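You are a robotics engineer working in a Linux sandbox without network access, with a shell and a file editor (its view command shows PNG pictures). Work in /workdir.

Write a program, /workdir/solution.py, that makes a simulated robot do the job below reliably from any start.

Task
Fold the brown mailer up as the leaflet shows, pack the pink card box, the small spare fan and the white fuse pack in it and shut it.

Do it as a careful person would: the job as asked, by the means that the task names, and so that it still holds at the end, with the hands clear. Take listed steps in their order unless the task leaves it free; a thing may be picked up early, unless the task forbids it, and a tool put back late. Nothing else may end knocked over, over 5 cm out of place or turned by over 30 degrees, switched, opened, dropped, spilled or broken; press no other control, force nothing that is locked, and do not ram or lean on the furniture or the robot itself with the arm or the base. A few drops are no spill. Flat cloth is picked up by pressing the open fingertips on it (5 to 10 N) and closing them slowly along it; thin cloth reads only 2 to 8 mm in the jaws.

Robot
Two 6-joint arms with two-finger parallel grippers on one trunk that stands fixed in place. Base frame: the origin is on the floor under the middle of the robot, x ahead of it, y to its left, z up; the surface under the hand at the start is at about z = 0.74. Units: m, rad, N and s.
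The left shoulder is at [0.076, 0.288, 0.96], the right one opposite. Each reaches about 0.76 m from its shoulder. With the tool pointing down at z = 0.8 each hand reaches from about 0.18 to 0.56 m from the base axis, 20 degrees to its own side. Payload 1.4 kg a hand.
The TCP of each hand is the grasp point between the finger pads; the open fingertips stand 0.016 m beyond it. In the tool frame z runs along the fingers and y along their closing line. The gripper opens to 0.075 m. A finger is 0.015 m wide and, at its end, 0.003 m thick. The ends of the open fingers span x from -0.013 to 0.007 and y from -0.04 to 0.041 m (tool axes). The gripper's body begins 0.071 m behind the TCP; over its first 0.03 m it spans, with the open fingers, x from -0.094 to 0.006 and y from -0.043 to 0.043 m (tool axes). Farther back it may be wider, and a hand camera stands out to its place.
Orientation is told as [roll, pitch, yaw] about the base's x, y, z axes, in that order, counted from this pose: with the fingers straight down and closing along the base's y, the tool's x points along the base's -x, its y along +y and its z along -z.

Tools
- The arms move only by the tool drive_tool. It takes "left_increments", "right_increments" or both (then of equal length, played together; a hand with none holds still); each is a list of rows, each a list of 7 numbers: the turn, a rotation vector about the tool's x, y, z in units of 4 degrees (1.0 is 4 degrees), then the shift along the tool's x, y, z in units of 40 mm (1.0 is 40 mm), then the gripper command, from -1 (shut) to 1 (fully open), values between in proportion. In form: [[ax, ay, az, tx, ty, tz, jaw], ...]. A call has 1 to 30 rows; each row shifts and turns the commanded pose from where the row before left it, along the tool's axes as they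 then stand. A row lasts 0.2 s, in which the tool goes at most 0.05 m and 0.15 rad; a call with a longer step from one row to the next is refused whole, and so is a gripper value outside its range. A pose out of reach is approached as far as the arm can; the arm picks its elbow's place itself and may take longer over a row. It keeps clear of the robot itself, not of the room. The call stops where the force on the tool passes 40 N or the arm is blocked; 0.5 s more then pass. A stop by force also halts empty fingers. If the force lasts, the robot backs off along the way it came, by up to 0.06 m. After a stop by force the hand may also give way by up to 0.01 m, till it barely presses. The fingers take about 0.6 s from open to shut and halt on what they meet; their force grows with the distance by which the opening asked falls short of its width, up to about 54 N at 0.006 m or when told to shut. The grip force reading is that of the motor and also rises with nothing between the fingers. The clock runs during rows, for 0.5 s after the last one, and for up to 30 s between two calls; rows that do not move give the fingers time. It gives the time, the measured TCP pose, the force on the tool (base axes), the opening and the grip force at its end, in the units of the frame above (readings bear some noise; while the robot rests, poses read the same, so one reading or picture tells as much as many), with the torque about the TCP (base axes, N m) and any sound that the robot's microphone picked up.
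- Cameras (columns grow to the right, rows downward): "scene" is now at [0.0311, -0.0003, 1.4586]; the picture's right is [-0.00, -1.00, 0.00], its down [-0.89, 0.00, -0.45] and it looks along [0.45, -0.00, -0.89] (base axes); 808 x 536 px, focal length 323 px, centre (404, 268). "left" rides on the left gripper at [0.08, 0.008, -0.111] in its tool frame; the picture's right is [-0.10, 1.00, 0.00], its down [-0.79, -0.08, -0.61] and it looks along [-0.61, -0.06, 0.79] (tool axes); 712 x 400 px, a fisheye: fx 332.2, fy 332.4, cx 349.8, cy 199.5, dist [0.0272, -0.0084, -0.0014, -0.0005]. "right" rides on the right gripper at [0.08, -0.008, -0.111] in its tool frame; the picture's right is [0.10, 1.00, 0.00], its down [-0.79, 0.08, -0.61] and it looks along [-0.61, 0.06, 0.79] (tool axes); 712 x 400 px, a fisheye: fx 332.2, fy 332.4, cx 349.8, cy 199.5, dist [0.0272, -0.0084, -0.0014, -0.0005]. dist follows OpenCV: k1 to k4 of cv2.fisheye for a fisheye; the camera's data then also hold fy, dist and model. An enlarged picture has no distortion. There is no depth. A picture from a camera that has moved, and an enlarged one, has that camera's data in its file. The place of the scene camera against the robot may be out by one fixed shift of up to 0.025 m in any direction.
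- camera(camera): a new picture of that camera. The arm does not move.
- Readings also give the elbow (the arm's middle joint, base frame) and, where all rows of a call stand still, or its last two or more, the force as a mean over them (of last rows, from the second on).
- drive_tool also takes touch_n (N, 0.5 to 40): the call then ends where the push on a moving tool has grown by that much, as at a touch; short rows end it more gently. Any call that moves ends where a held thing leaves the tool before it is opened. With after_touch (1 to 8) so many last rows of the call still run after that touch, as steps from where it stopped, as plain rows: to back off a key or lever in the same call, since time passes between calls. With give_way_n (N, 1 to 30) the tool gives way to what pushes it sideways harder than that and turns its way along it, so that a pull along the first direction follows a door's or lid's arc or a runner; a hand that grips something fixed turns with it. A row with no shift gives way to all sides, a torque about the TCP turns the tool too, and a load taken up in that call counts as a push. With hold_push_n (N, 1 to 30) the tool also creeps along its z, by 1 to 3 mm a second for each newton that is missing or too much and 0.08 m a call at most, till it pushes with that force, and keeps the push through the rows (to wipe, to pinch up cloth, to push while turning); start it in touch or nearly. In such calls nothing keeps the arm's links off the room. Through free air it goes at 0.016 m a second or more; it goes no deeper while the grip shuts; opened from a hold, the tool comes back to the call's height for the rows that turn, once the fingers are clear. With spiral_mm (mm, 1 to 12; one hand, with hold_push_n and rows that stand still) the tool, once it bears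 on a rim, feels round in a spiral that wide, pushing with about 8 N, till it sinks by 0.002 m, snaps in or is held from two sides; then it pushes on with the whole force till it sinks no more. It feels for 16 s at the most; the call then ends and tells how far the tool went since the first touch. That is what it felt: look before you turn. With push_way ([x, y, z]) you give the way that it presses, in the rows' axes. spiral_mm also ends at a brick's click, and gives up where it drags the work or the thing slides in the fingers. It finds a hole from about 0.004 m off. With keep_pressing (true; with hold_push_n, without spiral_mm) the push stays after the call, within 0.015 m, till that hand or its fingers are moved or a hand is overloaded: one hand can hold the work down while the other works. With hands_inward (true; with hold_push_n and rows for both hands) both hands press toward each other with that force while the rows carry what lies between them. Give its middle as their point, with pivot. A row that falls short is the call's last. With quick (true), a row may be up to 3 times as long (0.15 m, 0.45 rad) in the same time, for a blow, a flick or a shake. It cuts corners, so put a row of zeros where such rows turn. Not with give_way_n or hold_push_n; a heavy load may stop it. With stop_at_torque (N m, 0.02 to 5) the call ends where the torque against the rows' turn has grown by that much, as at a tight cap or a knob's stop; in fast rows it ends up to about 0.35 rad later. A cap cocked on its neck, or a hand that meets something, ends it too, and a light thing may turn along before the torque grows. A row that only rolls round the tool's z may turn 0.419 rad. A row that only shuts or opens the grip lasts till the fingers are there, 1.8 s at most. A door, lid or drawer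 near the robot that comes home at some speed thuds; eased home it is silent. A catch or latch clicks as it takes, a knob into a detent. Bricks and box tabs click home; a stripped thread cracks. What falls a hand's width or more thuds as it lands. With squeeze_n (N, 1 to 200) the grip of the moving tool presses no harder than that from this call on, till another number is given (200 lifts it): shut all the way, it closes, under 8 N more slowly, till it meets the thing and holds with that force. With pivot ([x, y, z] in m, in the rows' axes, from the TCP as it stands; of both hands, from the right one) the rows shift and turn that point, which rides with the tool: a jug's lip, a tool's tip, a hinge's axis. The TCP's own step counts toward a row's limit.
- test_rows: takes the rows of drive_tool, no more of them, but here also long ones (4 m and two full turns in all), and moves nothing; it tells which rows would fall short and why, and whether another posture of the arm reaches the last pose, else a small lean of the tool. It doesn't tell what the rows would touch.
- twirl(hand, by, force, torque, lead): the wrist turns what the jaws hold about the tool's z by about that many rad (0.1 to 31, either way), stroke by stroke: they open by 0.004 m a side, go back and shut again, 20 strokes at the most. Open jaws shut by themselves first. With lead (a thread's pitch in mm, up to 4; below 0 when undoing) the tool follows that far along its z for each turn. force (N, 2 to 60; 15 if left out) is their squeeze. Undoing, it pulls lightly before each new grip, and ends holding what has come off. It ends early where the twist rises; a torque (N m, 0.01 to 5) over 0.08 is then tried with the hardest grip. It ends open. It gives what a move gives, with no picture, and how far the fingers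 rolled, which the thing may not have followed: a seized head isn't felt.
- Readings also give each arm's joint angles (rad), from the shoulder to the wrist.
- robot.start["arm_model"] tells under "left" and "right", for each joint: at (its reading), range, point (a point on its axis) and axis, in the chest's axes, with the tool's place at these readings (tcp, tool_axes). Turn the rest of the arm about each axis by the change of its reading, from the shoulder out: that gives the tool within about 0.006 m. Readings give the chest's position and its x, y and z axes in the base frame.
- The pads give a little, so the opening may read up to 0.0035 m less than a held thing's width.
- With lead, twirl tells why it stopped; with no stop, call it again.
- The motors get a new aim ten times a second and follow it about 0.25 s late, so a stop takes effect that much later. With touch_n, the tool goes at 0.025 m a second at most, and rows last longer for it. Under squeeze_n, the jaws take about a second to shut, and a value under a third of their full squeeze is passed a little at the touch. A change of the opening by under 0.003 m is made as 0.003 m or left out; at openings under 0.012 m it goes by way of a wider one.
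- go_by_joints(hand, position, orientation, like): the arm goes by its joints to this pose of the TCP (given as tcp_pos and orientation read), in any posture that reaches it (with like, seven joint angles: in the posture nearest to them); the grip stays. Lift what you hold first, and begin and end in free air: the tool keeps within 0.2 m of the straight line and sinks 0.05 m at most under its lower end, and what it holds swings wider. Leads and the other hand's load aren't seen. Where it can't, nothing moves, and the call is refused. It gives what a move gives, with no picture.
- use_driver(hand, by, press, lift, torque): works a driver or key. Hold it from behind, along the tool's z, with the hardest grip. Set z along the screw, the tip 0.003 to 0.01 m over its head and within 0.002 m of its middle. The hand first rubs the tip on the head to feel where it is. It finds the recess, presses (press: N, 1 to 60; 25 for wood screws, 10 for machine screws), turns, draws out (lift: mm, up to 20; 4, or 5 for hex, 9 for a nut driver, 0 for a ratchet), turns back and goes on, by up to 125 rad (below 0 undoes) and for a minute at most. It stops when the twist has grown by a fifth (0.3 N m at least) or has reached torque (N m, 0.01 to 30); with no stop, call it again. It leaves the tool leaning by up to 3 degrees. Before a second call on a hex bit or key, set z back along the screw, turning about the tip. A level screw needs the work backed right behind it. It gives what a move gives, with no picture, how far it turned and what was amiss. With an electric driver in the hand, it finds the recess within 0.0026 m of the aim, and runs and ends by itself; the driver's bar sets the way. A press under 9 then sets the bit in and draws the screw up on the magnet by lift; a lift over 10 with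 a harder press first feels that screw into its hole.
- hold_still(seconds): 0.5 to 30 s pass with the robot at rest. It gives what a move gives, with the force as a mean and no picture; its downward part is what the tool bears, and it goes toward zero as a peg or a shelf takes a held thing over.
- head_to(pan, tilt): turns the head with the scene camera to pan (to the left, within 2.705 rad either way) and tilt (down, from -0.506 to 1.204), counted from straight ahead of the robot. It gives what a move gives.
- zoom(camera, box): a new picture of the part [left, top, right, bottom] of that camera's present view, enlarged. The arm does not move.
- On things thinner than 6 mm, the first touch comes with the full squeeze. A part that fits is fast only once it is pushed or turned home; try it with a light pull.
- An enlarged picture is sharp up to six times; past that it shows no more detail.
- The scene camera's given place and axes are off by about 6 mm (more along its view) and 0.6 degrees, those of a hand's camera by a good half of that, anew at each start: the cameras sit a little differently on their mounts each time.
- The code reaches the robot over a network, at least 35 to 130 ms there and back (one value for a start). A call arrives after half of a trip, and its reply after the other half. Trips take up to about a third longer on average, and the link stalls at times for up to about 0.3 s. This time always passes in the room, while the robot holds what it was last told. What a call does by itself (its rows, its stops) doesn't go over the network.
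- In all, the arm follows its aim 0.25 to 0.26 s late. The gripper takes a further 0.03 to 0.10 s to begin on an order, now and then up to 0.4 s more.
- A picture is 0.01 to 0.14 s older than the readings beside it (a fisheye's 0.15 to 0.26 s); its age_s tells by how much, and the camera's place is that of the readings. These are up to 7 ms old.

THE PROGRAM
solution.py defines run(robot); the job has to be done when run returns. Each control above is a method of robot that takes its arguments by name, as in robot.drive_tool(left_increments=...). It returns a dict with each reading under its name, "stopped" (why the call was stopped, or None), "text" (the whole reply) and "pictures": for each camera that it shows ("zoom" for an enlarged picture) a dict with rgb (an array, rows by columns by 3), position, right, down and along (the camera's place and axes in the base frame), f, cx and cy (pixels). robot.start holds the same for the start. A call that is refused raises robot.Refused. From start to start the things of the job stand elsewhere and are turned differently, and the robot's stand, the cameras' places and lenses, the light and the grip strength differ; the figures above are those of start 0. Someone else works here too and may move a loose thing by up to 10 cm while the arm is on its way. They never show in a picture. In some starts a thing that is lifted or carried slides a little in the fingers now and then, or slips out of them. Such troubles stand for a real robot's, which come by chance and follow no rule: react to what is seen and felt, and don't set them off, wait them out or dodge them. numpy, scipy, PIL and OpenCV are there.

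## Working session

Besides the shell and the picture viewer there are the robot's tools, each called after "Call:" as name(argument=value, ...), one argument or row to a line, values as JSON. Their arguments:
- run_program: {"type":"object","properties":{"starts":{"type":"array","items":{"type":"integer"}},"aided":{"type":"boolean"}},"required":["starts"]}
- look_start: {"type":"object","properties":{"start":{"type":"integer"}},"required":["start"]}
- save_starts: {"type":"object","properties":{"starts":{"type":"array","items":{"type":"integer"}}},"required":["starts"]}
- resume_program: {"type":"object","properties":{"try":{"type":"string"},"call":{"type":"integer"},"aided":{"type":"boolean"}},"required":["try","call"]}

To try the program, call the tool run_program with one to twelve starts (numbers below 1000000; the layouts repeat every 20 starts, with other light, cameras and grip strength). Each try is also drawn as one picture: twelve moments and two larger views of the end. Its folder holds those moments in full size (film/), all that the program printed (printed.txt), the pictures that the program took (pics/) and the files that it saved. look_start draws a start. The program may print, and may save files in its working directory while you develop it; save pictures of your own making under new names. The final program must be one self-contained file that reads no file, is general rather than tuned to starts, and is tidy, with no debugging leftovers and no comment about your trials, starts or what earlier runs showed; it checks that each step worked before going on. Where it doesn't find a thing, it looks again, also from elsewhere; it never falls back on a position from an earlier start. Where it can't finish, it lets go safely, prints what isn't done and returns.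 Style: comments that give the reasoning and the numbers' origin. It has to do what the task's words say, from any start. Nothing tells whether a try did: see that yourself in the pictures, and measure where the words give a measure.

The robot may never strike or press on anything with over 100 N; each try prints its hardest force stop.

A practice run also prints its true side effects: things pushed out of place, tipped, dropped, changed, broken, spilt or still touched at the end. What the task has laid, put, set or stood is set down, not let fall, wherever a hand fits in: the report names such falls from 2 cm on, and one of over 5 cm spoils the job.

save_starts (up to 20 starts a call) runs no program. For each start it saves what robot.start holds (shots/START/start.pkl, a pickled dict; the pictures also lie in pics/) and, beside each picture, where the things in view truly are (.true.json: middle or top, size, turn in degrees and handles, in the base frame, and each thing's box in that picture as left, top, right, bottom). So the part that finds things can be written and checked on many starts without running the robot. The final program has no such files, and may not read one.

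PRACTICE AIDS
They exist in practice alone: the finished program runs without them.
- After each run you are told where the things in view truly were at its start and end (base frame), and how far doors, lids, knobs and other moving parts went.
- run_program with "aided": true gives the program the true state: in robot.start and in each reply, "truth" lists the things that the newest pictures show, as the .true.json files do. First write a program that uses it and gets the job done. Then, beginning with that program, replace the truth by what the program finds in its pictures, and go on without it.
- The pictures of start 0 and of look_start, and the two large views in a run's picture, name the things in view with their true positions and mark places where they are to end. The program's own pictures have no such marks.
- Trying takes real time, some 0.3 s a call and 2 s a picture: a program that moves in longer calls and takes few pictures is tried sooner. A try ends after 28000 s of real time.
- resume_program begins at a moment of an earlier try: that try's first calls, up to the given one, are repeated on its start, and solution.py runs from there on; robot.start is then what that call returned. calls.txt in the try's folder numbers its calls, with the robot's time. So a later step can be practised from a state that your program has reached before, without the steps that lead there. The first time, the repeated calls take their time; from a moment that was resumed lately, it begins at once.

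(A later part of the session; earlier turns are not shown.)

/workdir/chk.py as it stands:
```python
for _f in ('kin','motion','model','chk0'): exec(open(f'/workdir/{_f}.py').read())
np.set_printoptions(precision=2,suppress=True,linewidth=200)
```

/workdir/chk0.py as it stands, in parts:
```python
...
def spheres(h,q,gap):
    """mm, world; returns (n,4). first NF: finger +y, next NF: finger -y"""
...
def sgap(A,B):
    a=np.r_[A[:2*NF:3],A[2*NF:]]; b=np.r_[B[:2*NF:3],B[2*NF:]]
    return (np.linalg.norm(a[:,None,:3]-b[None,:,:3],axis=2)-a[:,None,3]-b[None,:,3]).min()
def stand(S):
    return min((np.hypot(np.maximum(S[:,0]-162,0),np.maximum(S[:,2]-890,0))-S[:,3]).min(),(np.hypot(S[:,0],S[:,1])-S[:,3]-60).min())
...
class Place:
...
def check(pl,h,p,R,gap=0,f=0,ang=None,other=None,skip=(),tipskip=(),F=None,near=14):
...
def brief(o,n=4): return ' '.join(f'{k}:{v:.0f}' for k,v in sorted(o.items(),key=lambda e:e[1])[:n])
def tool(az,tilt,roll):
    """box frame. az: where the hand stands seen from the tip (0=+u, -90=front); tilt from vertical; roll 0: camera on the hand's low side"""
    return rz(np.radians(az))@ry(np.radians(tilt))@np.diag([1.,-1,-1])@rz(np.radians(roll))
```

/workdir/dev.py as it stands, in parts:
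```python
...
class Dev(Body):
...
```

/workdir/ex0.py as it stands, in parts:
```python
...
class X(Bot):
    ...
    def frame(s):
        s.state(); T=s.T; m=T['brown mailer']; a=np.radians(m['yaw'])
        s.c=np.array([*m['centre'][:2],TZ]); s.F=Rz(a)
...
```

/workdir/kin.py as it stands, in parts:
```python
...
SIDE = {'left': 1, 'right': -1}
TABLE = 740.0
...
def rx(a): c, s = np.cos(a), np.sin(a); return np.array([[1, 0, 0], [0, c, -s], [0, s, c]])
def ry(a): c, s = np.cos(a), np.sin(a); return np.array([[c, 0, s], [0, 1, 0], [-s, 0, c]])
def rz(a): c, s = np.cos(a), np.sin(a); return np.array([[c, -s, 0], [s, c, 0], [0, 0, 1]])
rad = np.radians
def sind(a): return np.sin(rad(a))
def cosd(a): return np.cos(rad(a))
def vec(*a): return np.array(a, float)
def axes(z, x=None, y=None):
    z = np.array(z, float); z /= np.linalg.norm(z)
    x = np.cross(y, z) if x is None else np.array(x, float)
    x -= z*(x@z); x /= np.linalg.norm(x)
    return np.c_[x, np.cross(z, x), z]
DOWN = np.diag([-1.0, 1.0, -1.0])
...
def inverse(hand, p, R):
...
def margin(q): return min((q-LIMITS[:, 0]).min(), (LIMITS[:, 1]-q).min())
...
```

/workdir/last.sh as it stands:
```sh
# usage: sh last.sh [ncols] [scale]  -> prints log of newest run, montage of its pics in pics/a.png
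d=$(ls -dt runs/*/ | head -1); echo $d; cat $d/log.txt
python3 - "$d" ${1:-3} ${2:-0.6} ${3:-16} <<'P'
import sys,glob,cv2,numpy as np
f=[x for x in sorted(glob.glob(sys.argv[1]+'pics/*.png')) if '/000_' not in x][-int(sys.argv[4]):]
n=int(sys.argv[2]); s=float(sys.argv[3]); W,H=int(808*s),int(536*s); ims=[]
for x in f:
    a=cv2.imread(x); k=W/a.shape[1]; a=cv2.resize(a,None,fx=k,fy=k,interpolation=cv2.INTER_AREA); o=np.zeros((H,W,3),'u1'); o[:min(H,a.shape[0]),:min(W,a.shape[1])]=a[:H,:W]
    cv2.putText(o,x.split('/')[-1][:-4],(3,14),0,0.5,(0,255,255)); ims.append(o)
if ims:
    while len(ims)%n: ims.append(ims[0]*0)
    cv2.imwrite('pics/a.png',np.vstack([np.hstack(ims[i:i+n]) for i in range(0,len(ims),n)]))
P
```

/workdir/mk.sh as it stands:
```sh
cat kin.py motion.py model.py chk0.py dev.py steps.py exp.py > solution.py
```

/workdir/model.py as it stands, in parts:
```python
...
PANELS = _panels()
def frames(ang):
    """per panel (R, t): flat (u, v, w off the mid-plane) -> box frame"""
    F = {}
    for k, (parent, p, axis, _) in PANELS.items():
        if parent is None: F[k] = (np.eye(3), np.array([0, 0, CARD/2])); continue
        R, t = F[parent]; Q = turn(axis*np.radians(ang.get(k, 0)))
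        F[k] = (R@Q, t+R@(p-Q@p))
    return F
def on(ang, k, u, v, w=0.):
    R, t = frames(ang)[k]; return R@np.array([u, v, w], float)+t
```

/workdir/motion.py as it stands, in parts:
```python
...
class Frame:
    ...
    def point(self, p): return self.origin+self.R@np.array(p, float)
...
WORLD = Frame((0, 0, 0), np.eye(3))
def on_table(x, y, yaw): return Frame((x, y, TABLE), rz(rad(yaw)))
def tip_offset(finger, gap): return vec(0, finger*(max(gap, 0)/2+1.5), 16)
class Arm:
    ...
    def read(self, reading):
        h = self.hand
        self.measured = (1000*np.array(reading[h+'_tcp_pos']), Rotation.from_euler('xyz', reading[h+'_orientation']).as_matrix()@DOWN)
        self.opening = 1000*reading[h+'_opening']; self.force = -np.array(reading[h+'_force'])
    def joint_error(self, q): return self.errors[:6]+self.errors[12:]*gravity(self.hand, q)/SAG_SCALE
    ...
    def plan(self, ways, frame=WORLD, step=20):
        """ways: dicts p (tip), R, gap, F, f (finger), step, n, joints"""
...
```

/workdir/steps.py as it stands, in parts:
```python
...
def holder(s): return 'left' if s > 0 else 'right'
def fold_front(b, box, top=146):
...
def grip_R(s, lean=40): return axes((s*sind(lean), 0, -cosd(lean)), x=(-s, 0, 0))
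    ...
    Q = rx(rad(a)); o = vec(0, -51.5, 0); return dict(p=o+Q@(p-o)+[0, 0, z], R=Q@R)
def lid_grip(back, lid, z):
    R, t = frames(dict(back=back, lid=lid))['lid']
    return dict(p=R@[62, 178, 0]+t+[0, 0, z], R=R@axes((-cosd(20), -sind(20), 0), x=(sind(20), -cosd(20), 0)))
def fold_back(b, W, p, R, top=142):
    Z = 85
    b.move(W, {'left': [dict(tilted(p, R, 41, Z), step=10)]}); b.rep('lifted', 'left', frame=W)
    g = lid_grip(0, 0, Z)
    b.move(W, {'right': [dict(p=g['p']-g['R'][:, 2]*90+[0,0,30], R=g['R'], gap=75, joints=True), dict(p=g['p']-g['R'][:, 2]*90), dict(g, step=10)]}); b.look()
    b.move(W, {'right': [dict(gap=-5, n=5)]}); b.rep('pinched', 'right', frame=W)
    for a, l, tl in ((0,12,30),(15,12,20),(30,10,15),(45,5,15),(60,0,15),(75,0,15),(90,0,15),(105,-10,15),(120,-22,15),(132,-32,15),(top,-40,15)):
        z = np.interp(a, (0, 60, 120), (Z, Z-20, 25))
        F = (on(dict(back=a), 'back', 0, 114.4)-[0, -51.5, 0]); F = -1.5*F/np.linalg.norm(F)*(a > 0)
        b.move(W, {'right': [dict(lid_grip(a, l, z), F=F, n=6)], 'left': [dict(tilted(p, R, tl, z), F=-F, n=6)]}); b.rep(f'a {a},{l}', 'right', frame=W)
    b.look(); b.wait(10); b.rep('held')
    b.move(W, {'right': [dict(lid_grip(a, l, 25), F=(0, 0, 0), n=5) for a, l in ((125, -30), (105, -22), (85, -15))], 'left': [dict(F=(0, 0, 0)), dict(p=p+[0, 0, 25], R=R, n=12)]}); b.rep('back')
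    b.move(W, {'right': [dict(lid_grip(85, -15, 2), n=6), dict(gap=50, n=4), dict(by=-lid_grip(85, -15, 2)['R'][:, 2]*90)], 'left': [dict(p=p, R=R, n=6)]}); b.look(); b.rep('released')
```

View /workdir/pics/a.png

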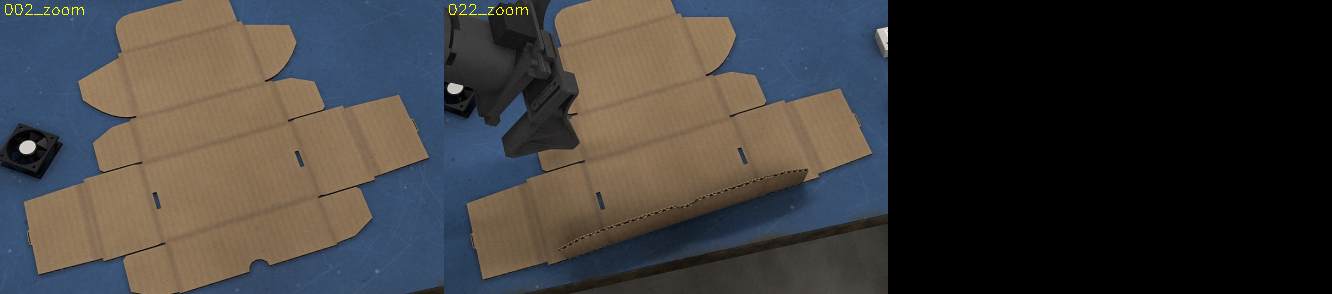

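```bash
cd /workdir && cat > sim.py <<'E'
from chk import *
exec(open('/workdir/steps.py').read())
def say(*a): pass
def DEBUG(b,paths): pass
class Dummy(Body):
    """kinematic dry run: collects least margins per tag"""
    def __init__(s,every=2,full=True):
        st={}
        for h in SIDE: st.update({h+'_tcp_pos':[0.25,0.42*SIDE[h],0.95],h+'_orientation':[0,0,0],h+'_opening':0.075,h+'_force':[0,0,0]})
        s.arms={h:Arm(h,st) for h in SIDE}; s.res=[]; s.cur={}; s.every=every; s.full=full; s.ang={}; s.sounds=[]
    def put(s,h,frame,p,R,gap=0,f=0):
        a=s.arms[h]; Rw=frame.R@R; a.goal=(frame.point(p)-Rw@tip_offset(f,gap),Rw); a.gap=gap
    def move(s,frame,ways,step=20,**o):
        paths={h:s.arms[h].plan(w,frame,step) for h,w in ways.items()}; n=max(map(len,paths.values()))
        for k in sorted(set(list(range(0,n,s.every))+[n-1])):
            S={}
            for h in SIDE:
                e=paths[h][min(k,len(paths[h])-1)] if h in paths else (*s.arms[h].goal,s.arms[h].gap); q=inverse(h,*e[:2]); m=np.degrees(margin(q))
                s.low('j'+h[0],m)
                if s.full and m>-10: S[h]=spheres(h,q,max(e[2],0)); s.low('stand'+h[0],stand(S[h])); s.low('table'+h[0],(S[h][2*NF:,2]-S[h][2*NF:,3]).min()-TABLE)
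            if len(S)==2: s.low('hands',sgap(S['left'],S['right']))
        for h,p in paths.items(): a=s.arms[h]; a.goal=p[-1][:2]; a.gap=p[-1][2]; a.push=p[-1][3]
    def low(s,k,v): s.cur[k]=min(s.cur.get(k,1e9),v)
    def rep(s,tag,*a,**k): s.res.append((tag,s.cur)); s.cur={}
    def wait(s,t): pass
    def look(s,*a,**k): pass
    def snap(s,*a): pass
    def park(s,*hs): s.move(WORLD,{h:[dict(p=(250,420*SIDE[h],934),R=DOWN,joints=True,F=(0,0,0))] for h in hs or SIDE})
    def worst(s):
        o={}
        for t,c in s.res+[('end',s.cur)]:
            for k,v in c.items():
                if k not in o or v<o[k][0]: o[k]=(v,t)
        return o
    def summary(s,n=4): return ' '.join(f'{k}:{v:.0f}@{t}' for k,(v,t) in sorted(s.worst().items(),key=lambda e:e[1][0])[:n])
    def score(s): return min(v for v,t in s.worst().values())
E
sed -i "s/g\['R'\]\[:, 2\]\*90/g['R'][:, 2]*75/g; s/\['R'\]\[:, 2\]\*90/['R'][:, 2]*75/; s/def lid_grip(back, lid, z):/GAM = 20\ndef lid_grip(back, lid, z):/; s/axes((-cosd(20), -sind(20), 0), x=(sind(20), -cosd(20), 0))/axes((-cosd(GAM), -sind(GAM), 0), x=(sind(GAM), -cosd(GAM), 0))/" steps.py
cat > d1.py <<'E'
import sim,itertools
from sim import *
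out=[]
for gam,xc,yc,yaw in itertools.product((10,20,30),(380,420,460),(0,50,100),(-120,-135,-150)):
    sim.GAM=gam; W=on_table(xc,yc,yaw); b=Dummy(8); R=grip_R(1); p=vec(-45,-51.5,32); b.put('left',W,p,R)
    fold_back(b,W,p,R); out.append((xc,-b.score(),gam,yc,yaw,b.summary(3)))
for xc in (380,420,460):
    for o in sorted(e for e in out if e[0]==xc)[:5]: print(o[0],o[2:])
E
time python3 d1.py
```

```text
380 (10, 50, -120, 'jr:2@pinched jl:6@lifted standr:23@a 142,-40')
380 (20, 50, -120, 'jr:1@pinched jl:6@lifted tabler:41@pinched')
380 (10, 0, -120, 'jr:0@a 142,-40 jl:21@a 0,12 standr:22@a 142,-40')
380 (20, 0, -135, 'jl:-10@lifted jr:-9@pinched tabler:41@pinched')
380 (10, 100, -120, 'jl:-13@lifted jr:3@pinched standr:25@a 142,-40')
420 (10, 0, -120, 'jr:5@pinched jl:17@a 0,12 standr:39@a 142,-40')
420 (10, 50, -120, 'jl:4@lifted jr:9@pinched tabler:41@pinched')
420 (20, 50, -120, 'jr:3@pinched jl:4@lifted tabler:41@pinched')
420 (10, 100, -120, 'jl:-13@lifted jr:8@pinched tabler:41@pinched')
420 (20, 100, -120, 'jl:-13@lifted jr:9@pinched tabler:41@pinched')
460 (10, 0, -120, 'jr:7@pinched jl:14@a 0,12 tabler:41@pinched')
460 (10, 50, -120, 'jl:2@lifted jr:12@pinched tabler:41@pinched')
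460 (20, 50, -120, 'jl:2@lifted jr:5@pinched tabler:41@pinched')
460 (10, 100, -120, 'jl:-13@lifted jr:16@pinched tabler:41@pinched')
460 (20, 100, -120, 'jl:-13@lifted jr:11@pinched tabler:41@pinched')
real	0m5.744s
user	0m5.353s
sys	0m0.515s
```

```bash
cd /workdir && cat > d1.py <<'E'
from chk import *
from scipy.optimize import differential_evolution as de
def grip_R(s, lean=40): return axes((s*sind(lean), 0, -cosd(lean)), x=(-s, 0, 0))
def stage(x,back,lid,tilt,gam,lean,app,verbose=False):
    xc,yc,z,yaw,roll,pitch=x; pl=Place(xc,yc,yaw,ry(rad(-roll))@rx(rad(-pitch)),z)
    tl=9+32*cosd(roll)*cosd(pitch) if tilt is None else tilt
    ang=dict(front=90-tl,back=back,lid=lid); F=frames(ang)
    Q=rx(rad(tl)); o=vec(0,-51.5,0); oL,SL=check(pl,'left',o+Q@(vec(-45,-51.5,32)-o),Q@grip_R(1,lean),3,F=F,skip=('front','fearL'))
    R,t=F['lid']; p=R@[62,178,0]+t; Rr=R@axes((-cosd(gam),-sind(gam),0),x=(sind(gam),-cosd(gam),0))
    res={'L'+k:v for k,v in oL.items()}
    for d in app:
        oR,_=check(pl,'right',p-Rr[:,2]*d,Rr,60 if back==0 else 3,F=F,other=SL,skip=tuple(F) if back==0 else ('lid','wingR','tuck'))
        for k,v in oR.items():
            if k not in('lid','wingR','tuck'): res['R'+k]=min(v,res.get('R'+k,1e9))
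    P=np.vstack([(np.c_[PANELS[k][3],np.zeros(len(PANELS[k][3]))]@R.T+t)@pl.R.T+pl.c for k,(R,t) in F.items()])
    res['leaf']=690-P[:,0].max(); res['low']=P[:,2].min()-740-5; res['near']=P[:,0].min()-162
    res.pop('Lbase',0)
    return res
for gam,lean in ((10,20),(20,20),(20,30),(30,20)):
  for name,a in (('pinch',(0,0,None,gam,lean,(0,75))),('end',(142,-42,10,gam,lean,(0,)))):
    r=de(lambda x:-min(stage(x,*a).values())+0.02*x[2]+0.1*abs(x[4])+0.05*abs(x[5]),[(350,480),(-50,120),(20,160),(-150,-90),(0,35),(-20,30)],seed=0,maxiter=22,popsize=7,polish=False)
    print(gam,lean,name,np.round(r.x),brief(stage(r.x,*a),5))
E
time python3 d1.py
```

```text
10 20 pinch [ 399.  -21.  157. -126.   32.   -5.] Rjoint:33 Ljoint:33 low:33 leaf:38 Lfront:42
10 20 end [350. -48.  41. -90.   3.  -5.] Ltuck:11 Rjoint:14 Llid:14 LwingL:15 low:21
20 20 pinch [ 401.  -46.  153. -138.   27.  -18.] Rjoint:31 Ljoint:31 low:36 Lfront:42 LouterL:45
20 20 end [350. -48.  41. -90.   3.  -5.] Ltuck:11 Llid:14 LwingL:15 low:21 Rjoint:25
20 30 pinch [ 387.  -43.  146. -131.   25.  -12.] Rjoint:25 Ljoint:27 Lfront:36 LfearL:38 low:41
20 30 end [ 442.   47.   24. -125.    1.   -0.] Ltuck:8 Ljoint:9 Llid:14 LwingL:14 low:16
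30 20 pinch [ 382.  -35.  124. -140.   19.  -20.] Ljoint:24 Rjoint:24 near:29 low:32 Lfront:42
30 20 end [350. -48.  41. -90.   3.  -5.] Ltuck:11 Llid:14 LwingL:15 low:21 Rjoint:32
real	0m44.757s
user	0m41.751s
sys	0m3.080s
```

```bash
cd /workdir && python3 - <<'E'
s=open('steps.py').read(); s=s[:s.index('def grip_R')]
s+='''def grip_R(s, lean=40): return axes((s*sind(lean), 0, -cosd(lean)), x=(-s, 0, 0))
def front_grip(s, lean, tilt=0, z=0):
    Q = rx(rad(tilt)); o = vec(0, -51.5, 0)
    return dict(p=o+Q@vec(-45*s, 0, 32)+[0, 0, z], R=Q@grip_R(s, lean))
def take_front(b, box, s, lean=40):
    g = front_grip(s, lean)
    b.move(box, {holder(s): [dict(p=g['p']-g['R'][:, 2]*75, R=g['R'], gap=45, joints=True), dict(g, step=10), dict(gap=-5, n=5)]})
def lid_grip(back, lid):
    R, t = frames(dict(back=back, lid=lid))['lid']
    return dict(p=R@[62, 178, 0]+t, R=R@axes((-cosd(20), -sind(20), 0), x=(sind(20), -cosd(20), 0)))
def aloft(x, y, z, yaw, roll): return Frame((x, y, TABLE+z), rz(rad(yaw))@ry(rad(-roll)))
POSE_A, POSE_B = vec(400, -30, 140, -125, 24), vec(385, -30, 45, -103, 8)
def fold_back(b, box, work, top=142):
    lean = 22; A = aloft(*POSE_A)
    b.move(box, {'left': [dict(front_grip(1, lean, 20, 100), step=12), dict(front_grip(1, lean, 38), frame=A, step=12)]}); b.rep('lifted', 'left', frame=A)
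    g = lid_grip(0, 0); out = g['p']-g['R'][:, 2]*80
    b.move(A, {'right': [dict(p=out, R=g['R'], gap=75, joints=True), dict(g, step=10)]}); b.look(up=140)
    b.move(A, {'right': [dict(gap=-5, n=5)]}); b.rep('pinched', 'right', frame=A)
    def both(a, l, tl, F, fr, n=6):
        d = on(dict(back=a), 'back', 0, 114.4)-[0, -51.5, 0]; d *= -F/np.linalg.norm(d)
        b.move(fr, {'right': [dict(lid_grip(a, l), F=d, n=n)], 'left': [dict(front_grip(1, lean, tl), F=-d, n=n)]}); b.rep(f'a {a},{l}', 'right', frame=fr)
    for a, l, tl in ((0,12,30),(15,12,20),(30,10,15),(45,5,15),(60,0,15),(75,0,15),(90,0,15),(105,-14,15),(120,-28,15),(132,-39,15),(top,-48,15)):
        fr = aloft(*(POSE_A+(POSE_B-POSE_A)*a/top)); both(a, l, tl, 1.5*(a > 0), fr)
    b.look(); b.wait(10); b.rep('held')
    for a, l, tl in ((125, -36, 12), (105, -25, 6), (85, -15, 0)): both(a, l, tl, 0, fr)
    b.move(fr, {'right': [dict(gap=60, n=4), dict(by=-lid_grip(85, -15)['R'][:, 2]*70)]}); b.park('right'); b.rep('released')
    b.move(work, {'left': [dict(front_grip(1, lean, 0, 10), step=10), dict(front_grip(1, lean), step=4)]}); b.look(); b.rep('down')
'''
open('steps.py','w').write(s)
E
cat > d1.py <<'E'
from sim import *
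W=on_table(390,-28,-90); b=Dummy(3); take_front(b,W,1,22); fold_back(b,W,on_table(440,0,-90)); print(b.summary(6))
E
python3 d1.py
cat > exp.py <<'E'
def first(b):
    b.park(); b.look(); box=b.box
    R=axes((0,0.35,-1),y=(-1,0,0))
    b.move(box,{h:[dict(p=(-s*170,62,60),R=R,gap=0,joints=True),dict(p=(-s*170,62,10)),dict(p=(-s*170,62,0),step=3),dict(p=(-s*170,-38,0),step=6),dict(p=(-s*170,-30,60))] for h,s in SIDE.items()})
    b.rep('pushed'); fold_front(b,b.box); b.park('right')
    take_front(b,b.box,1,22); b.rep('pinched','left')
    fold_back(b,b.box,on_table(440,-30,-90))
def run(robot):
    b=Dev(robot,7); first(b)
    b.move(b.box,{'left':[dict(gap=45,n=5),dict(by=(-30,0,80))]}); b.park(); b.look(); b.rep('free')
E
sh mk.sh
```

```text
jr:18@pinched jl:21@lifted hands:79@a 142,-48 standr:93@lifted standl:102@a 142,-48 tablel:105@lifted
```

Call:
run_program(
  starts=[7],
  aided=true,
)

```text
start 7: the program ran to its end; ended at 134 s after 41 calls; force stops 0; side effects: none; picture: runs/028_start7/film.png
truly, at the start (base frame, m): brown mailer middle [0.471, -0.017, 0.741], turned -84.0 degrees; pink card box middle [0.396, -0.326, 0.748], turned 34.0 degrees; brown mailer inside top [0.475, -0.017, 0.743], turned -84.0 degrees; small spare fan middle [0.555, 0.193, 0.748], turned 56.0 degrees; white fuse pack middle [0.508, -0.331, 0.748], turned 91.0 degrees; brown mailer right front ear middle [0.401, -0.132, 0.741], turned to -0.0 degrees (shut 90.0, open 0.0); brown mailer right inner wall middle [0.49, -0.205, 0.741], turned to -0.0 degrees (shut 90.0, open 0.0); brown mailer right wall top middle [0.487, -0.171, 0.741], turned to -0.0 degrees (shut 90.0, open 0.0); brown mailer right outer wall middle [0.483, -0.136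, 0.741], turned to -0.0 degrees (shut 90.0, open 0.0); brown mailer front wall middle [0.389, -0.026, 0.741], turned to 0.0 degrees (shut 90.0, open 0.0); brown mailer right back ear middle [0.563, -0.116, 0.741], turned to 0.0 degrees (shut 90.0, open 0.0); brown mailer left inner wall middle [0.451, 0.171, 0.741], turned to -0.0 degrees (shut 90.0, open 0.0); brown mailer left front ear middle [0.379, 0.082, 0.741], turned to -0.0 degrees (shut 90.0, open 0.0); brown mailer back wall middle [0.554, -0.008, 0.741], turned to -0.0 degrees (shut 90.0, open 0.0); brown mailer left wall top middle [0.455, 0.137, 0.741], turned to -0.0 degrees (shut 90.0, open 0.0); brown mailer right lid wing middle [0.645, -0.1, 0.741], turned to 0.0 degrees (shut 90.0, open 0.0)
truly, at the end (base frame, m): brown mailer middle [0.438, -0.032, 0.742], turned -91.0 degrees; pink card box middle [0.396, -0.326, 0.748], turned 34.0 degrees; brown mailer inside top [0.442, -0.032, 0.743], turned -91.0 degrees; small spare fan middle [0.555, 0.193, 0.748], turned 56.0 degrees; white fuse pack middle [0.508, -0.331, 0.748], turned 91.0 degrees; brown mailer right inner wall middle [0.436, -0.221, 0.742], turned to 0.1 degrees (shut 90.0, open 0.0); brown mailer right front ear middle [0.38, -0.139, 0.771], turned to -1.2 degrees (shut 90.0, open 0.0); brown mailer right wall top middle [0.436, -0.187, 0.742], turned to -0.1 degrees (shut 90.0, open 0.0); brown mailer left inner wall middle [0.44, 0.157, 0.743], turned to 0.7 degrees (shut 90.0, open 0.0); brown mailer right outer wall middle [0.437, -0.152, 0.742], turned to -0.0 degrees (shut 90.0, open 0.0); brown mailer left wall top middle [0.44, 0.123, 0.742], turned to 0.7 degrees (shut 90.0, open 0.0); brown mailer left front ear middle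 [0.382, 0.076, 0.771], turned to -1.2 degrees (shut 90.0, open 0.0); brown mailer left outer wall middle [0.439, 0.088, 0.742], turned to 0.6 degrees (shut 90.0, open 0.0); brown mailer right back ear middle [0.518, -0.141, 0.742], turned to 0.1 degrees (shut 90.0, open 0.0); brown mailer front wall middle [0.381, -0.032, 0.772], turned to 80.4 degrees (shut 90.0, open 0.0)
truly, parts that move: brown mailer right front ear turns from 90 (shut) to 0 (open) degrees: -0 at the start, -2.6 to -0 on the way, -1.2 at the end; brown mailer right inner wall turns from 90 (shut) to 0 (open) degrees: -0 at the start, -0 to 0.1 on the way, 0.1 at the end; brown mailer right wall top turns from 90 (shut) to 0 (open) degrees: -0 at the start, -0.1 to -0 on the way, -0.1 at the end; brown mailer right outer wall turns from 90 (shut) to 0 (open) degrees: -0 at the start, -0.2 to 0.1 on the way, -0 at the end; brown mailer front wall turns from 90 (shut) to 0 (open) degrees: 0 at the start, 0 to 135.8 on the way, 80.4 at the end; brown mailer right back ear turns from 90 (shut) to 0 (open) degrees: 0 at the start, 0 to 0.1 on the way, 0.1 at the end; brown mailer left inner wall turns from 90 (shut) to 0 (open) degrees: -0 at the start, -0 to 0.7 on the way, 0.7 at the end; brown mailer left front ear turns from 90 (shut) to 0 (open) degrees: -0 at the start, -2.6 to -0 on the way, -1.2 at the end
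```

```bash
cd /workdir && sh last.sh 2 0.7 4
```

```text
runs/028_start7/
pushed M=(390,-28,1,-84.0,0)
top M=(390,-28,0,-84.0,0) fearR=-1 front=135 fearL=-1
held fearR=-3 front=136 fearL=-3
front M=(390,-28,1,-84.0,0) fearR=-1 front=80 fearL=-1
pinched l[-46,-53,31] g2 F[0,0,-1] M=(390,-29,1,-84.0,0) front=90
lifted l[-48,-77,19] g2 F[1,-1,0] M=(389,-29,132,-125.0,25) front=50
pinched r[61,177,-2] g2 F[0,-5,0] M=(390,-28,136,-125.0,24) front=55 lid=-1
a 0,12 r[61,177,14] g2 F[0,1,2] M=(391,-29,137,-125.0,24) front=62 back=3 lid=7
a 15,12 r[61,167,49] g2 F[0,-3,0] M=(390,-27,131,-123.0,23) front=76 back=8 lid=13
a 30,10 r[62,152,75] g2 F[2,-8,-1] M=(384,-24,122,-121.0,22) front=86 back=10 lid=19
a 45,5 r[61,138,97] g2 F[3,-7,-3] M=(383,-21,114,-119.0,23) front=91 back=11 lid=24
a 60,0 r[62,118,115] g2 F[1,-6,-3] M=(377,-18,106,-117.0,24) front=96 lid=31
a 75,0 r[62,91,131] g2 F[2,-7,-2] M=(372,-15,98,-114.0,26) front=101 lid=44
a 90,0 r[61,61,140] g2 F[1,-7,-3] M=(367,-14,88,-113.0,29) front=105 lid=56
a 105,-14 r[61,49,139] g2 F[2,-8,-3] M=(358,-12,77,-110.0,29) front=107 lid=58
a 120,-28 r[61,39,139] g2 F[-1,-6,-3] M=(351,-9,68,-109.0,29) front=108 lid=61
a 132,-39 r[60,30,133] g2 F[1,-4,-3] M=(343,-9,54,-107.0,28) front=110 lid=63
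a 142,-48 r[60,27,124] g2 F[-1,-3,-4] M=(339,-9,44,-106.0,25) front=107 lid=67
held M=(339,-10,43,-106.0,25) lid=68
a 125,-36 r[60,41,131] g2 F[-1,0,0] M=(343,-13,49,-105.0,26) front=110 back=9 lid=62
a 105,-25 r[62,66,133] g2 F[-1,0,-1] M=(352,-17,54,-105.0,25) front=113 back=8 lid=55
a 85,-15 r[63,93,127] g2 F[-1,3,0] M=(359,-21,57,-104.0,22) front=115 back=6 lid=48
released M=(370,-30,33,-105.0,12) front=82 innerL=1 back=0 topL=1 wingR=1 outerL=1 bearL=3
down M=(438,-32,2,-91.0,0) front=90 bearL=1
free M=(438,-32,1,-91.0,0) front=80 lid=31
```

View /workdir/pics/a.png

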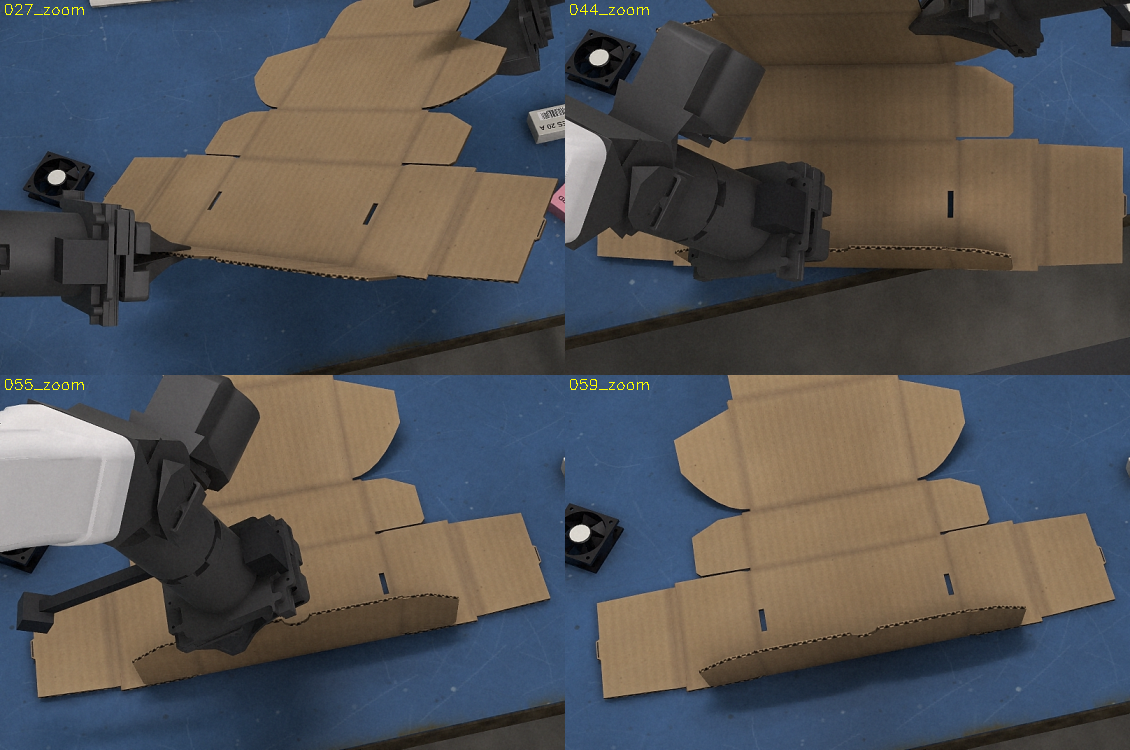

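```bash
cd /workdir
cat > d1.py <<'E'
from chk import *
import itertools
for b0 in (30,45):
  out=[]
  for xc,yc,yaw,gam in itertools.product((400,440),(-50,0,50,100),(-100,-110,-120,-130,-140),(20,30,40,50)):
    pl=Place(xc,yc,yaw); res={}
    for back,d in ((b0,75),(b0,0),(90,0),(142,0),(80,75)):
        F=frames(dict(front=81,back=back)); R,t=F['lid']; p=R@[60,180,0]+t; Rr=R@axes((-cosd(gam),-sind(gam),0),x=(sind(gam),-cosd(gam),0))
        o,_=check(pl,'right',p-Rr[:,2]*d,Rr,60 if d else 3,F=F,skip=('lid','wingR','tuck'))
        for k,v in o.items(): res[f'{k}{back}/{d}']=v+(20 if k in('wingR','tuck') else 0)
    out.append((xc,-min(res.values()),yc,yaw,gam,brief(res,3)))
  for xc in (400,440):
    for o in sorted(e for e in out if e[0]==xc)[:4]: print(b0,o[0],o[2:])
E
time python3 d1.py
```

```text
30 400 (50, -140, 50, 'stand142/0:-0 front142/0:13 fearR142/0:19')
30 400 (-50, -140, 50, 'stand142/0:-0 joint30/75:3 front142/0:13')
30 400 (100, -140, 50, 'stand142/0:-0 front142/0:13 fearR142/0:19')
30 400 (0, -140, 50, 'stand142/0:-0 front142/0:13 fearR142/0:19')
30 440 (0, -140, 50, 'front142/0:13 joint30/75:13 fearR142/0:19')
30 440 (100, -140, 50, 'front142/0:13 fearR142/0:19 joint30/75:21')
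30 440 (50, -140, 50, 'front142/0:13 fearR142/0:19 joint30/75:21')
30 440 (100, -130, 40, 'stand142/0:9 front142/0:12 fearR142/0:16')
45 400 (50, -140, 50, 'stand142/0:-0 front142/0:13 fearR142/0:19')
45 400 (-50, -140, 50, 'stand142/0:-0 front142/0:13 fearR142/0:19')
45 400 (100, -140, 50, 'stand142/0:-0 front142/0:13 fearR142/0:19')
45 400 (0, -140, 50, 'stand142/0:-0 front142/0:13 fearR142/0:19')
45 440 (50, -130, 50, 'front142/0:13 fearR142/0:19 stand142/0:21')
45 440 (0, -140, 50, 'front142/0:13 fearR142/0:19 stand142/0:25')
45 440 (-50, -140, 50, 'front142/0:13 fearR142/0:19 joint45/75:24')
45 440 (100, -140, 50, 'front142/0:13 fearR142/0:19 stand142/0:25')
real	0m3.542s
user	0m3.532s
sys	0m0.060s
```

```bash
cd /workdir && cat > d1.py <<'E'
from chk import *
from scipy.optimize import differential_evolution as de
def grip_R(s, lean=40): return axes((s*sind(lean), 0, -cosd(lean)), x=(-s, 0, 0))
def f(x,xc,verbose=False):
    yc,yaw,lean,az,tilt,roll=x; res={}
    pl=Place(xc,yc,yaw)
    for beta in (0,50,95):
        Q=rx(rad(-beta)); o=vec(0,51.5,1.4); tl=max(0,beta-80)
        F={k:(Q@R,o+Q@(t-o)) for k,(R,t) in frames(dict(front=90+tl-beta,back=beta)).items()}
        R,t=F['front']; oL,SL=check(pl,'left',R@[-45,-83.5,0]+t,rx(rad(-tl))@grip_R(1,lean),3,F=F,skip=('front','fearL'))
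        oR,_=check(pl,'right',(50,74,3),tool(az,tilt,roll),0,F=F,other=SL,skip=('back',))
        res.update({f'L{k}{beta}':v for k,v in oL.items() if k!='front'}); res.update({f'R{k}{beta}':v for k,v in oR.items() if k not in('back','table')})
        res['tab']=oR.get('table',0)+15
    P=np.vstack([(np.c_[PANELS[k][3],np.zeros(len(PANELS[k][3]))]@R.T+t)@pl.R.T+pl.c for k,(R,t) in frames({}).items()])
    res['leaf']=700-P[:,0].max()
    return res
for xc in (400,440):
    r=de(lambda x:-min(min(f(x,xc).values()),18)+0.02*x[4],[(-60,100),(-140,-90),(0,45),(0,90),(20,55),(-120,120)],seed=1,maxiter=25,popsize=7,polish=False)
    print(xc,np.round(r.x),brief(f(r.x,xc),7))
E
time python3 d1.py
```

```text
400 [-13. -94.  44.  28.  53.  47.] Rjoint0:12 Rjoint50:12 Rjoint95:12 RbearR0:13 RbearR50:13 RbearR95:13 RouterR95:14
440 [ -2. -90.  44.   9.  22.  93.] leaf:-11 RfearR50:-8 RfearR95:-5 Ljoint95:3 Rbase95:9 Rfront95:9 RouterR95:11
real	0m30.540s
user	0m29.149s
sys	0m1.512s
```

```bash
cd /workdir && python3 - <<'E'
s=open('steps.py').read(); s=s[:s.index('def lid_grip')]
s+='''def lean_tool(az, tilt, roll, s=1):
    R = rz(rad(az))@ry(rad(tilt))@np.diag([1., -1, -1])@rz(rad(roll))
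    return R if s > 0 else np.diag([-1., 1, 1])@R@np.diag([1., -1, 1])
def carry(b, s, box, to, lean=40):
    b.move(box, {holder(s): [dict(front_grip(s, lean, 15, 25), step=8), dict(front_grip(s, lean, 15, 25), frame=to, step=12), dict(front_grip(s, lean), frame=to, step=5)]})
def crease_back(b, box, top=95):
    R = lean_tool(28, 50, 47)
    b.move(box, {'right': [dict(p=(80, 85, 70), R=R, gap=0, joints=True), dict(p=(50, 74, 12)), dict(p=(50, 74, 4), step=3), dict(F=(0, 0, -9))]}); b.rep('press', 'right', frame=box)
    def at(a, F=0):
        g = front_grip(1, 40, -max(0, a-80)); g['p'] = g['p']+103*vec(0, 1-cosd(a), sind(a))
        return dict(g, F=F*vec(0, sind(a), cosd(a)), step=8)
    for a0, a1 in ((0, 15), (15, 30), (30, 60), (60, top)):
        b.move(box, {'left': [at(a, 1.5) for a in range(a0+5, a1+1, 5)]}); b.rep(f'beta {a1}', 'left', 'right', frame=box)
    b.look(); b.wait(8)
    b.move(box, {'left': [at(a) for a in range(top-5, 45, -5)]}); b.rep('half')
    b.move(box, {'right': [dict(F=(0, 0, 0)), dict(by=-R[:, 2]*60), dict(by=(150, 0, 20))]}); b.park('right'); b.rep('off')
    b.move(box, {'left': [at(a) for a in range(40, -1, -5)]}); b.rep('lowered')
def lid_grip(back, lid=0):
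    R, t = frames(dict(back=back, lid=lid))['lid']
    return dict(p=R@[60, 180, 0]+t, R=R@axes((-cosd(48), -sind(48), 0), x=(sind(48), -cosd(48), 0)))
def let_go(b, h, back=80):
    a = b.arms[h]; b.move(WORLD, {h: [dict(gap=45, F=(0, 0, 0), n=5), dict(by=-a.goal[1][:, 2]*back)]}); b.park(h)
def fold_back(b, box, a0, top=140):
    g = lid_grip(a0)
    b.move(box, {'right': [dict(p=g['p']-g['R'][:, 2]*80, R=g['R'], gap=70, joints=True), dict(g, step=10), dict(gap=-5, n=5)]}); b.rep('lid pinched', 'right', frame=box)
    def at(a, k=1): return dict(lid_grip(a), F=(0, 0, -k*np.interp(a, (50, 90, 140), (0, 4, 2.5))), step=8)
    prev = int(a0)
    for a1 in (75, 90, 110, 125, top):
        b.move(box, {'right': [at(a) for a in np.linspace(prev, a1, 5)[1:]]}); b.rep(f'back {a1}', 'right', frame=box); prev = a1
    b.look(); b.wait(10); b.rep('held')
    b.move(box, {'right': [at(a, 0) for a in np.linspace(top, 85, 10)[1:]]}); let_go(b, 'right'); b.look(); b.rep('released')
'''
open('steps.py','w').write(s)
E
cat > exp.py <<'E'
def first(b):
    b.park(); b.look(); box=b.box
    R=axes((0,0.35,-1),y=(-1,0,0))
    b.move(box,{h:[dict(p=(-s*170,62,60),R=R,gap=0,joints=True),dict(p=(-s*170,62,10)),dict(p=(-s*170,62,0),step=3),dict(p=(-s*170,-38,0),step=6),dict(p=(-s*170,-30,60))] for h,s in SIDE.items()})
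    b.rep('pushed'); fold_front(b,b.box); b.park('right')
    take_front(b,b.box,1); b.rep('pinched','left')
    P1=on_table(400,-15,-94); P2=on_table(445,20,-135)
    carry(b,1,b.box,P1); crease_back(b,P1); carry(b,1,P1,P2); let_go(b,'left'); b.look(); b.rep('free')
    fold_back(b,b.box,b.ang['back'])
def run(robot):
    b=Dev(robot,7); first(b)
E
sh mk.sh
cat > d1.py <<'E'
from sim import *
W=on_table(390,-28,-90); b=Dummy(3); take_front(b,W,1); P1=on_table(400,-15,-94); P2=on_table(445,20,-135)
carry(b,1,W,P1); crease_back(b,P1); carry(b,1,P1,P2); let_go(b,'left');b.rep('free'); fold_back(b,P2,45); print(b.summary(6))
E
python3 d1.py
```

```text
jr:-98@off jl:-16@free tabler:22@press standr:32@back 140 tablel:61@press hands:90@beta 95
```

```bash
cd /workdir && python3 - <<'E'
s=open('steps.py').read()
s=s.replace("dict(by=-R[:, 2]*60), dict(by=(150, 0, 20))]","dict(by=-R[:, 2]*40+[0, 0, 60])]").replace("def crease_back(b, box, top=95):","def crease_back(b, box, lean, top=95):").replace("front_grip(1, 40, -max","front_grip(1, lean, -max")
open('steps.py','w').write(s)
E
cat > d1.py <<'E'
from sim import *
import itertools
W=on_table(390,-28,-90)
for lean,y1,yaw1,y2,yaw2 in itertools.product((20,30,40),(-15,30),(-80,-94),(20,70),(-120,-132)):
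    b=Dummy(6,False); take_front(b,W,1,lean); P1=on_table(400,y1,yaw1); P2=on_table(445,y2,yaw2)
    carry(b,1,W,P1,lean); crease_back(b,P1,lean); carry(b,1,P1,P2,lean); let_go(b,'left');b.rep('free'); fold_back(b,P2,45)
    if b.score()>3: print(lean,y1,yaw1,y2,yaw2,b.summary(2))
E
python3 d1.py
```

```text
(no output)
```

```bash
cd /workdir && cat > d1.py <<'E'
from sim import *
import itertools
W=on_table(390,-28,-90)
for lean,y1,yaw1,y2,yaw2 in ((20,-15,-94,20,-132),(30,-15,-94,70,-125),(40,-15,-94,70,-120)):
    b=Dummy(2,False); take_front(b,W,1,lean); P1=on_table(400,y1,yaw1); P2=on_table(445,y2,yaw2)
    carry(b,1,W,P1,lean); crease_back(b,P1,lean); carry(b,1,P1,P2,lean); b.rep('P2'); let_go(b,'left');b.rep('free'); fold_back(b,P2,45)
    print(lean,[(t,k,round(v)) for t,c in b.res for k,v in c.items() if v<12])
E
python3 d1.py
```

```text
20 [('press', 'jr', 1), ('beta 95', 'jl', -93), ('half', 'jl', -85), ('off', 'jr', -83), ('P2', 'jl', 9), ('free', 'jl', 8)]
30 [('press', 'jr', 1), ('beta 95', 'jl', -81), ('half', 'jl', 5), ('off', 'jr', -83), ('P2', 'jl', 4), ('free', 'jl', 2), ('lid pinched', 'jr', 12)]
40 [('press', 'jr', 1), ('beta 95', 'jl', 10), ('off', 'jr', -83), ('P2', 'jl', 2), ('free', 'jl', -2), ('lid pinched', 'jr', -63)]
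```

```bash
cd /workdir && cat > d1.py <<'E'
from chk import *
from scipy.optimize import differential_evolution as de
def grip_R(s, lean=40): return axes((s*sind(lean), 0, -cosd(lean)), x=(-s, 0, 0))
def f(x):
    xc,yc,yaw,lean,az,tilt,roll=x; res={}
    pl=Place(xc,yc,yaw)
    for beta,off in ((0,(0,0,0)),(50,(30,0,45)),(90,(0,0,0))):
        Q=rx(rad(-beta)); o=vec(0,51.5,1.4); tl=0
        F={k:(Q@R,o+Q@(t-o)) for k,(R,t) in frames(dict(front=90+tl-beta,back=beta)).items()}
        R,t=F['front']; oL,SL=check(pl,'left',R@[-45,-83.5,0]+t,rx(rad(-tl))@grip_R(1,lean),3,F=F,skip=('front','fearL'))
        oR,_=check(pl,'right',vec(50,76,3)+off,tool(az,tilt,roll),0,F=F,other=SL,skip=('back',))
        res.update({f'L{k}{beta}':v for k,v in oL.items() if k!='front'}); res.update({f'R{k}{beta}':v+(10 if k=='bearR' else 0) for k,v in oR.items() if k not in('back','table')})
    P=np.vstack([(np.c_[PANELS[k][3],np.zeros(len(PANELS[k][3]))]@R.T+t)@pl.R.T+pl.c for k,(R,t) in frames({}).items()])
    res['leaf']=700-P[:,0].max()
    return res
r=de(lambda x:-min(min(f(x).values()),18)+0.02*x[5],[(375,420),(-60,100),(-130,-80),(10,45),(0,60),(20,60),(-30,120)],seed=1,maxiter=30,popsize=7,polish=False)
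print(np.round(r.x),brief(f(r.x),7))
def g(x,lean):
    xc,yc,yaw,gam=x; pl=Place(xc,yc,yaw); res={}
    for d in (0,60): res[f'L{d}']=check(pl,'left',vec(-45,-51.5,32)-d*grip_R(1,lean)[:,2],grip_R(1,lean))[0]['joint']
    for back,d in ((35,80),(50,80),(90,0),(142,0),(85,80)):
        F=frames(dict(front=81,back=back)); R,t=F['lid']; p=R@[60,180,0]+t; Rr=R@axes((-cosd(gam),-sind(gam),0),x=(sind(gam),-cosd(gam),0))
        o,_=check(pl,'right',p-Rr[:,2]*d,Rr,60 if d else 3,F=F,skip=('lid','wingR','tuck'))
        for k,v in o.items(): res[f'{k}{back}/{d}']=v+(20 if k in('wingR','tuck','front','fearR') else 0)
    return res
for lean in (20,30,40):
    r=de(lambda x:-min(g(x,lean).values()),[(430,460),(-60,120),(-145,-100),(20,50)],seed=1,maxiter=15,popsize=7,polish=False)
    print(lean,np.round(r.x),brief(g(r.x,lean),5))
E
time python3 d1.py
```

```text
[ 382.   12. -111.   41.   59.   24.   80.] Rbase90:18 Rbase0:18 Rfront90:19 Rjoint50:21 Ljoint90:22 Rlid0:23 Rlid90:23
20 [ 449.    1. -129.   39.] L60:14 joint35/80:15 stand142/0:16 L0:17 joint50/80:27
30 [ 447.  -15. -129.   37.] L60:10 stand142/0:10 joint35/80:12 L0:14 joint50/80:26
40 [ 441.  -15. -126.   36.] L60:6 stand142/0:6 joint35/80:6 L0:12 joint142/0:22
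real	0m32.442s
user	0m31.287s
sys	0m1.296s
```

```bash
cd /workdir && python3 - <<'E'
s=open('steps.py').read()
s=s.replace("lean_tool(28, 50, 47)","lean_tool(55, 26, 80)").replace("dict(p=(80, 85, 70), R=R","dict(p=(70, 76, 50), R=R").replace("dict(by=-R[:, 2]*40+[0, 0, 60])]","dict(by=(30, 0, 45)), dict(by=(110, -10, 30))]").replace("top=95):","top=92):").replace("-max(0, a-80))","0)").replace("cosd(48)","cosd(38)").replace("sind(48)","sind(38)").replace("range(a0+5, a1+1, 5)","np.linspace(a0, a1, 6)[1:]").replace("(50, 74,","(50, 76,")
open('steps.py','w').write(s)
s=open('exp.py').read()
s=s[:s.index("    take_front")]+'''    take_front(b,b.box,1,33); b.rep('pinched','left')
    P1=on_table(382,12,-108); P2=on_table(452,-10,-128)
    carry(b,1,b.box,P1,33); crease_back(b,P1,33); carry(b,1,P1,P2,33); let_go(b,'left',50); b.look(); b.rep('free')
    fold_back(b,b.box,b.ang['back'])
def run(robot):
    b=Dev(robot,7); first(b)
'''
open('exp.py','w').write(s)
E
sh mk.sh
cat > d1.py <<'E'
from sim import *
W=on_table(390,-28,-90); b=Dummy(2); lean=33; take_front(b,W,1,lean); P1=on_table(382,12,-108); P2=on_table(452,-10,-128)
carry(b,1,W,P1,lean); crease_back(b,P1,lean); carry(b,1,P1,P2,lean); b.rep('P2'); let_go(b,'left',50);b.rep('free'); fold_back(b,P2,42)
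print([(t,k,round(v)) for t,c in b.res for k,v in c.items() if v<15])
E
python3 d1.py
```

```text
[('P2', 'jl', 11), ('free', 'jl', 9)]
```

Call:
run_program(
  starts=[7],
  aided=true,
)

```text
start 7: the program ran to its end; ended at 166 s after 43 calls; force stops 0; side effects: none; picture: runs/029_start7/film.png
truly, at the start (base frame, m): brown mailer middle [0.471, -0.017, 0.741], turned -84.0 degrees; pink card box middle [0.396, -0.326, 0.748], turned 34.0 degrees; brown mailer inside top [0.475, -0.017, 0.743], turned -84.0 degrees; small spare fan middle [0.555, 0.193, 0.748], turned 56.0 degrees; white fuse pack middle [0.508, -0.331, 0.748], turned 91.0 degrees; brown mailer right front ear middle [0.401, -0.132, 0.741], turned to -0.0 degrees (shut 90.0, open 0.0); brown mailer right inner wall middle [0.49, -0.205, 0.741], turned to -0.0 degrees (shut 90.0, open 0.0); brown mailer right wall top middle [0.487, -0.171, 0.741], turned to -0.0 degrees (shut 90.0, open 0.0); brown mailer right outer wall middle [0.483, -0.136, 0.741], turned to -0.0 degrees (shut 90.0, open 0.0); brown mailer front wall middle [0.389, -0.026, 0.741], turned to 0.0 degrees (shut 90.0, open 0.0); brown mailer right back ear middle [0.563, -0.116, 0.741], turned to 0.0 degrees (shut 90.0, open 0.0); brown mailer left inner wall middle [0.451, 0.171, 0.741], turned to -0.0 degrees (shut 90.0, open 0.0); brown mailer left front ear middle [0.379, 0.082, 0.741], turned to -0.0 degrees (shut 90.0, open 0.0); brown mailer back wall middle [0.554, -0.008, 0.741], turned to -0.0 degrees (shut 90.0, open 0.0); brown mailer left wall top middle [0.455, 0.137, 0.741], turned to -0.0 degrees (shut 90.0, open 0.0); brown mailer right lid wing middle [0.645, -0.1, 0.741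], turned to 0.0 degrees (shut 90.0, open 0.0)
truly, at the end (base frame, m): brown mailer middle [0.458, -0.009, 0.774], turned -130.0 degrees; pink card box middle [0.396, -0.326, 0.748], turned 34.0 degrees; brown mailer inside top [0.461, -0.012, 0.773], turned -130.0 degrees; small spare fan middle [0.603, 0.19, 0.748], turned 115.0 degrees; white fuse pack middle [0.508, -0.331, 0.748], turned 91.0 degrees; brown mailer right inner wall middle [0.338, -0.155, 0.774], turned to 0.1 degrees (shut 90.0, open 0.0); brown mailer right wall top middle [0.359, -0.129, 0.774], turned to -0.2 degrees (shut 90.0, open 0.0); brown mailer right outer wall middle [0.382, -0.102, 0.774], turned to 0.2 degrees (shut 90.0, open 0.0); brown mailer right front ear middle [0.355, -0.063, 0.836], turned to -1.2 degrees (shut 90.0, open 0.0); brown mailer right back ear middle [0.444, -0.137, 0.742], turned to 0.7 degrees (shut 90.0, open 0.0); brown mailer left front ear middle [0.492, 0.102, 0.836], turned to -1.4 degrees (shut 90.0, open 0.0); brown mailer right lid wing middle [0.512, -0.184, 0.742], turned to 0.6 degrees (shut 90.0, open 0.0); brown mailer front wall middle [0.423, 0.019, 0.837], turned to 42.2 degrees (shut 90.0, open 0.0)
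truly, parts that move: brown mailer right front ear turns from 90 (shut) to 0 (open) degrees: -0 at the start, -5.2 to -0 on the way, -1.2 at the end; brown mailer right inner wall turns from 90 (shut) to 0 (open) degrees: -0 at the start, -0 to 0.2 on the way, 0.1 at the end; brown mailer right wall top turns from 90 (shut) to 0 (open) degrees: -0 at the start, -0.2 to -0 on the way, -0.2 at the end; brown mailer right outer wall turns from 90 (shut) to 0 (open) degrees: -0 at the start, -0 to 1.7 on the way, 0.2 at the end; brown mailer front wall turns from 90 (shut) to 0 (open) degrees: 0 at the start, 0 to 137.4 on the way, 42.2 at the end; brown mailer right back ear turns from 90 (shut) to 0 (open) degrees: 0 at the start, 0 to 0.8 on the way, 0.7 at the end; brown mailer left inner wall turns from 90 (shut) to 0 (open) degrees: -0 at the start, -0 to 0.1 on the way, 0.1 at the end; brown mailer left front ear turns from 90 (shut) to 0 (open) degrees: -0 at the start, -5.2 to -0 on the way, -1.4 at the end
```

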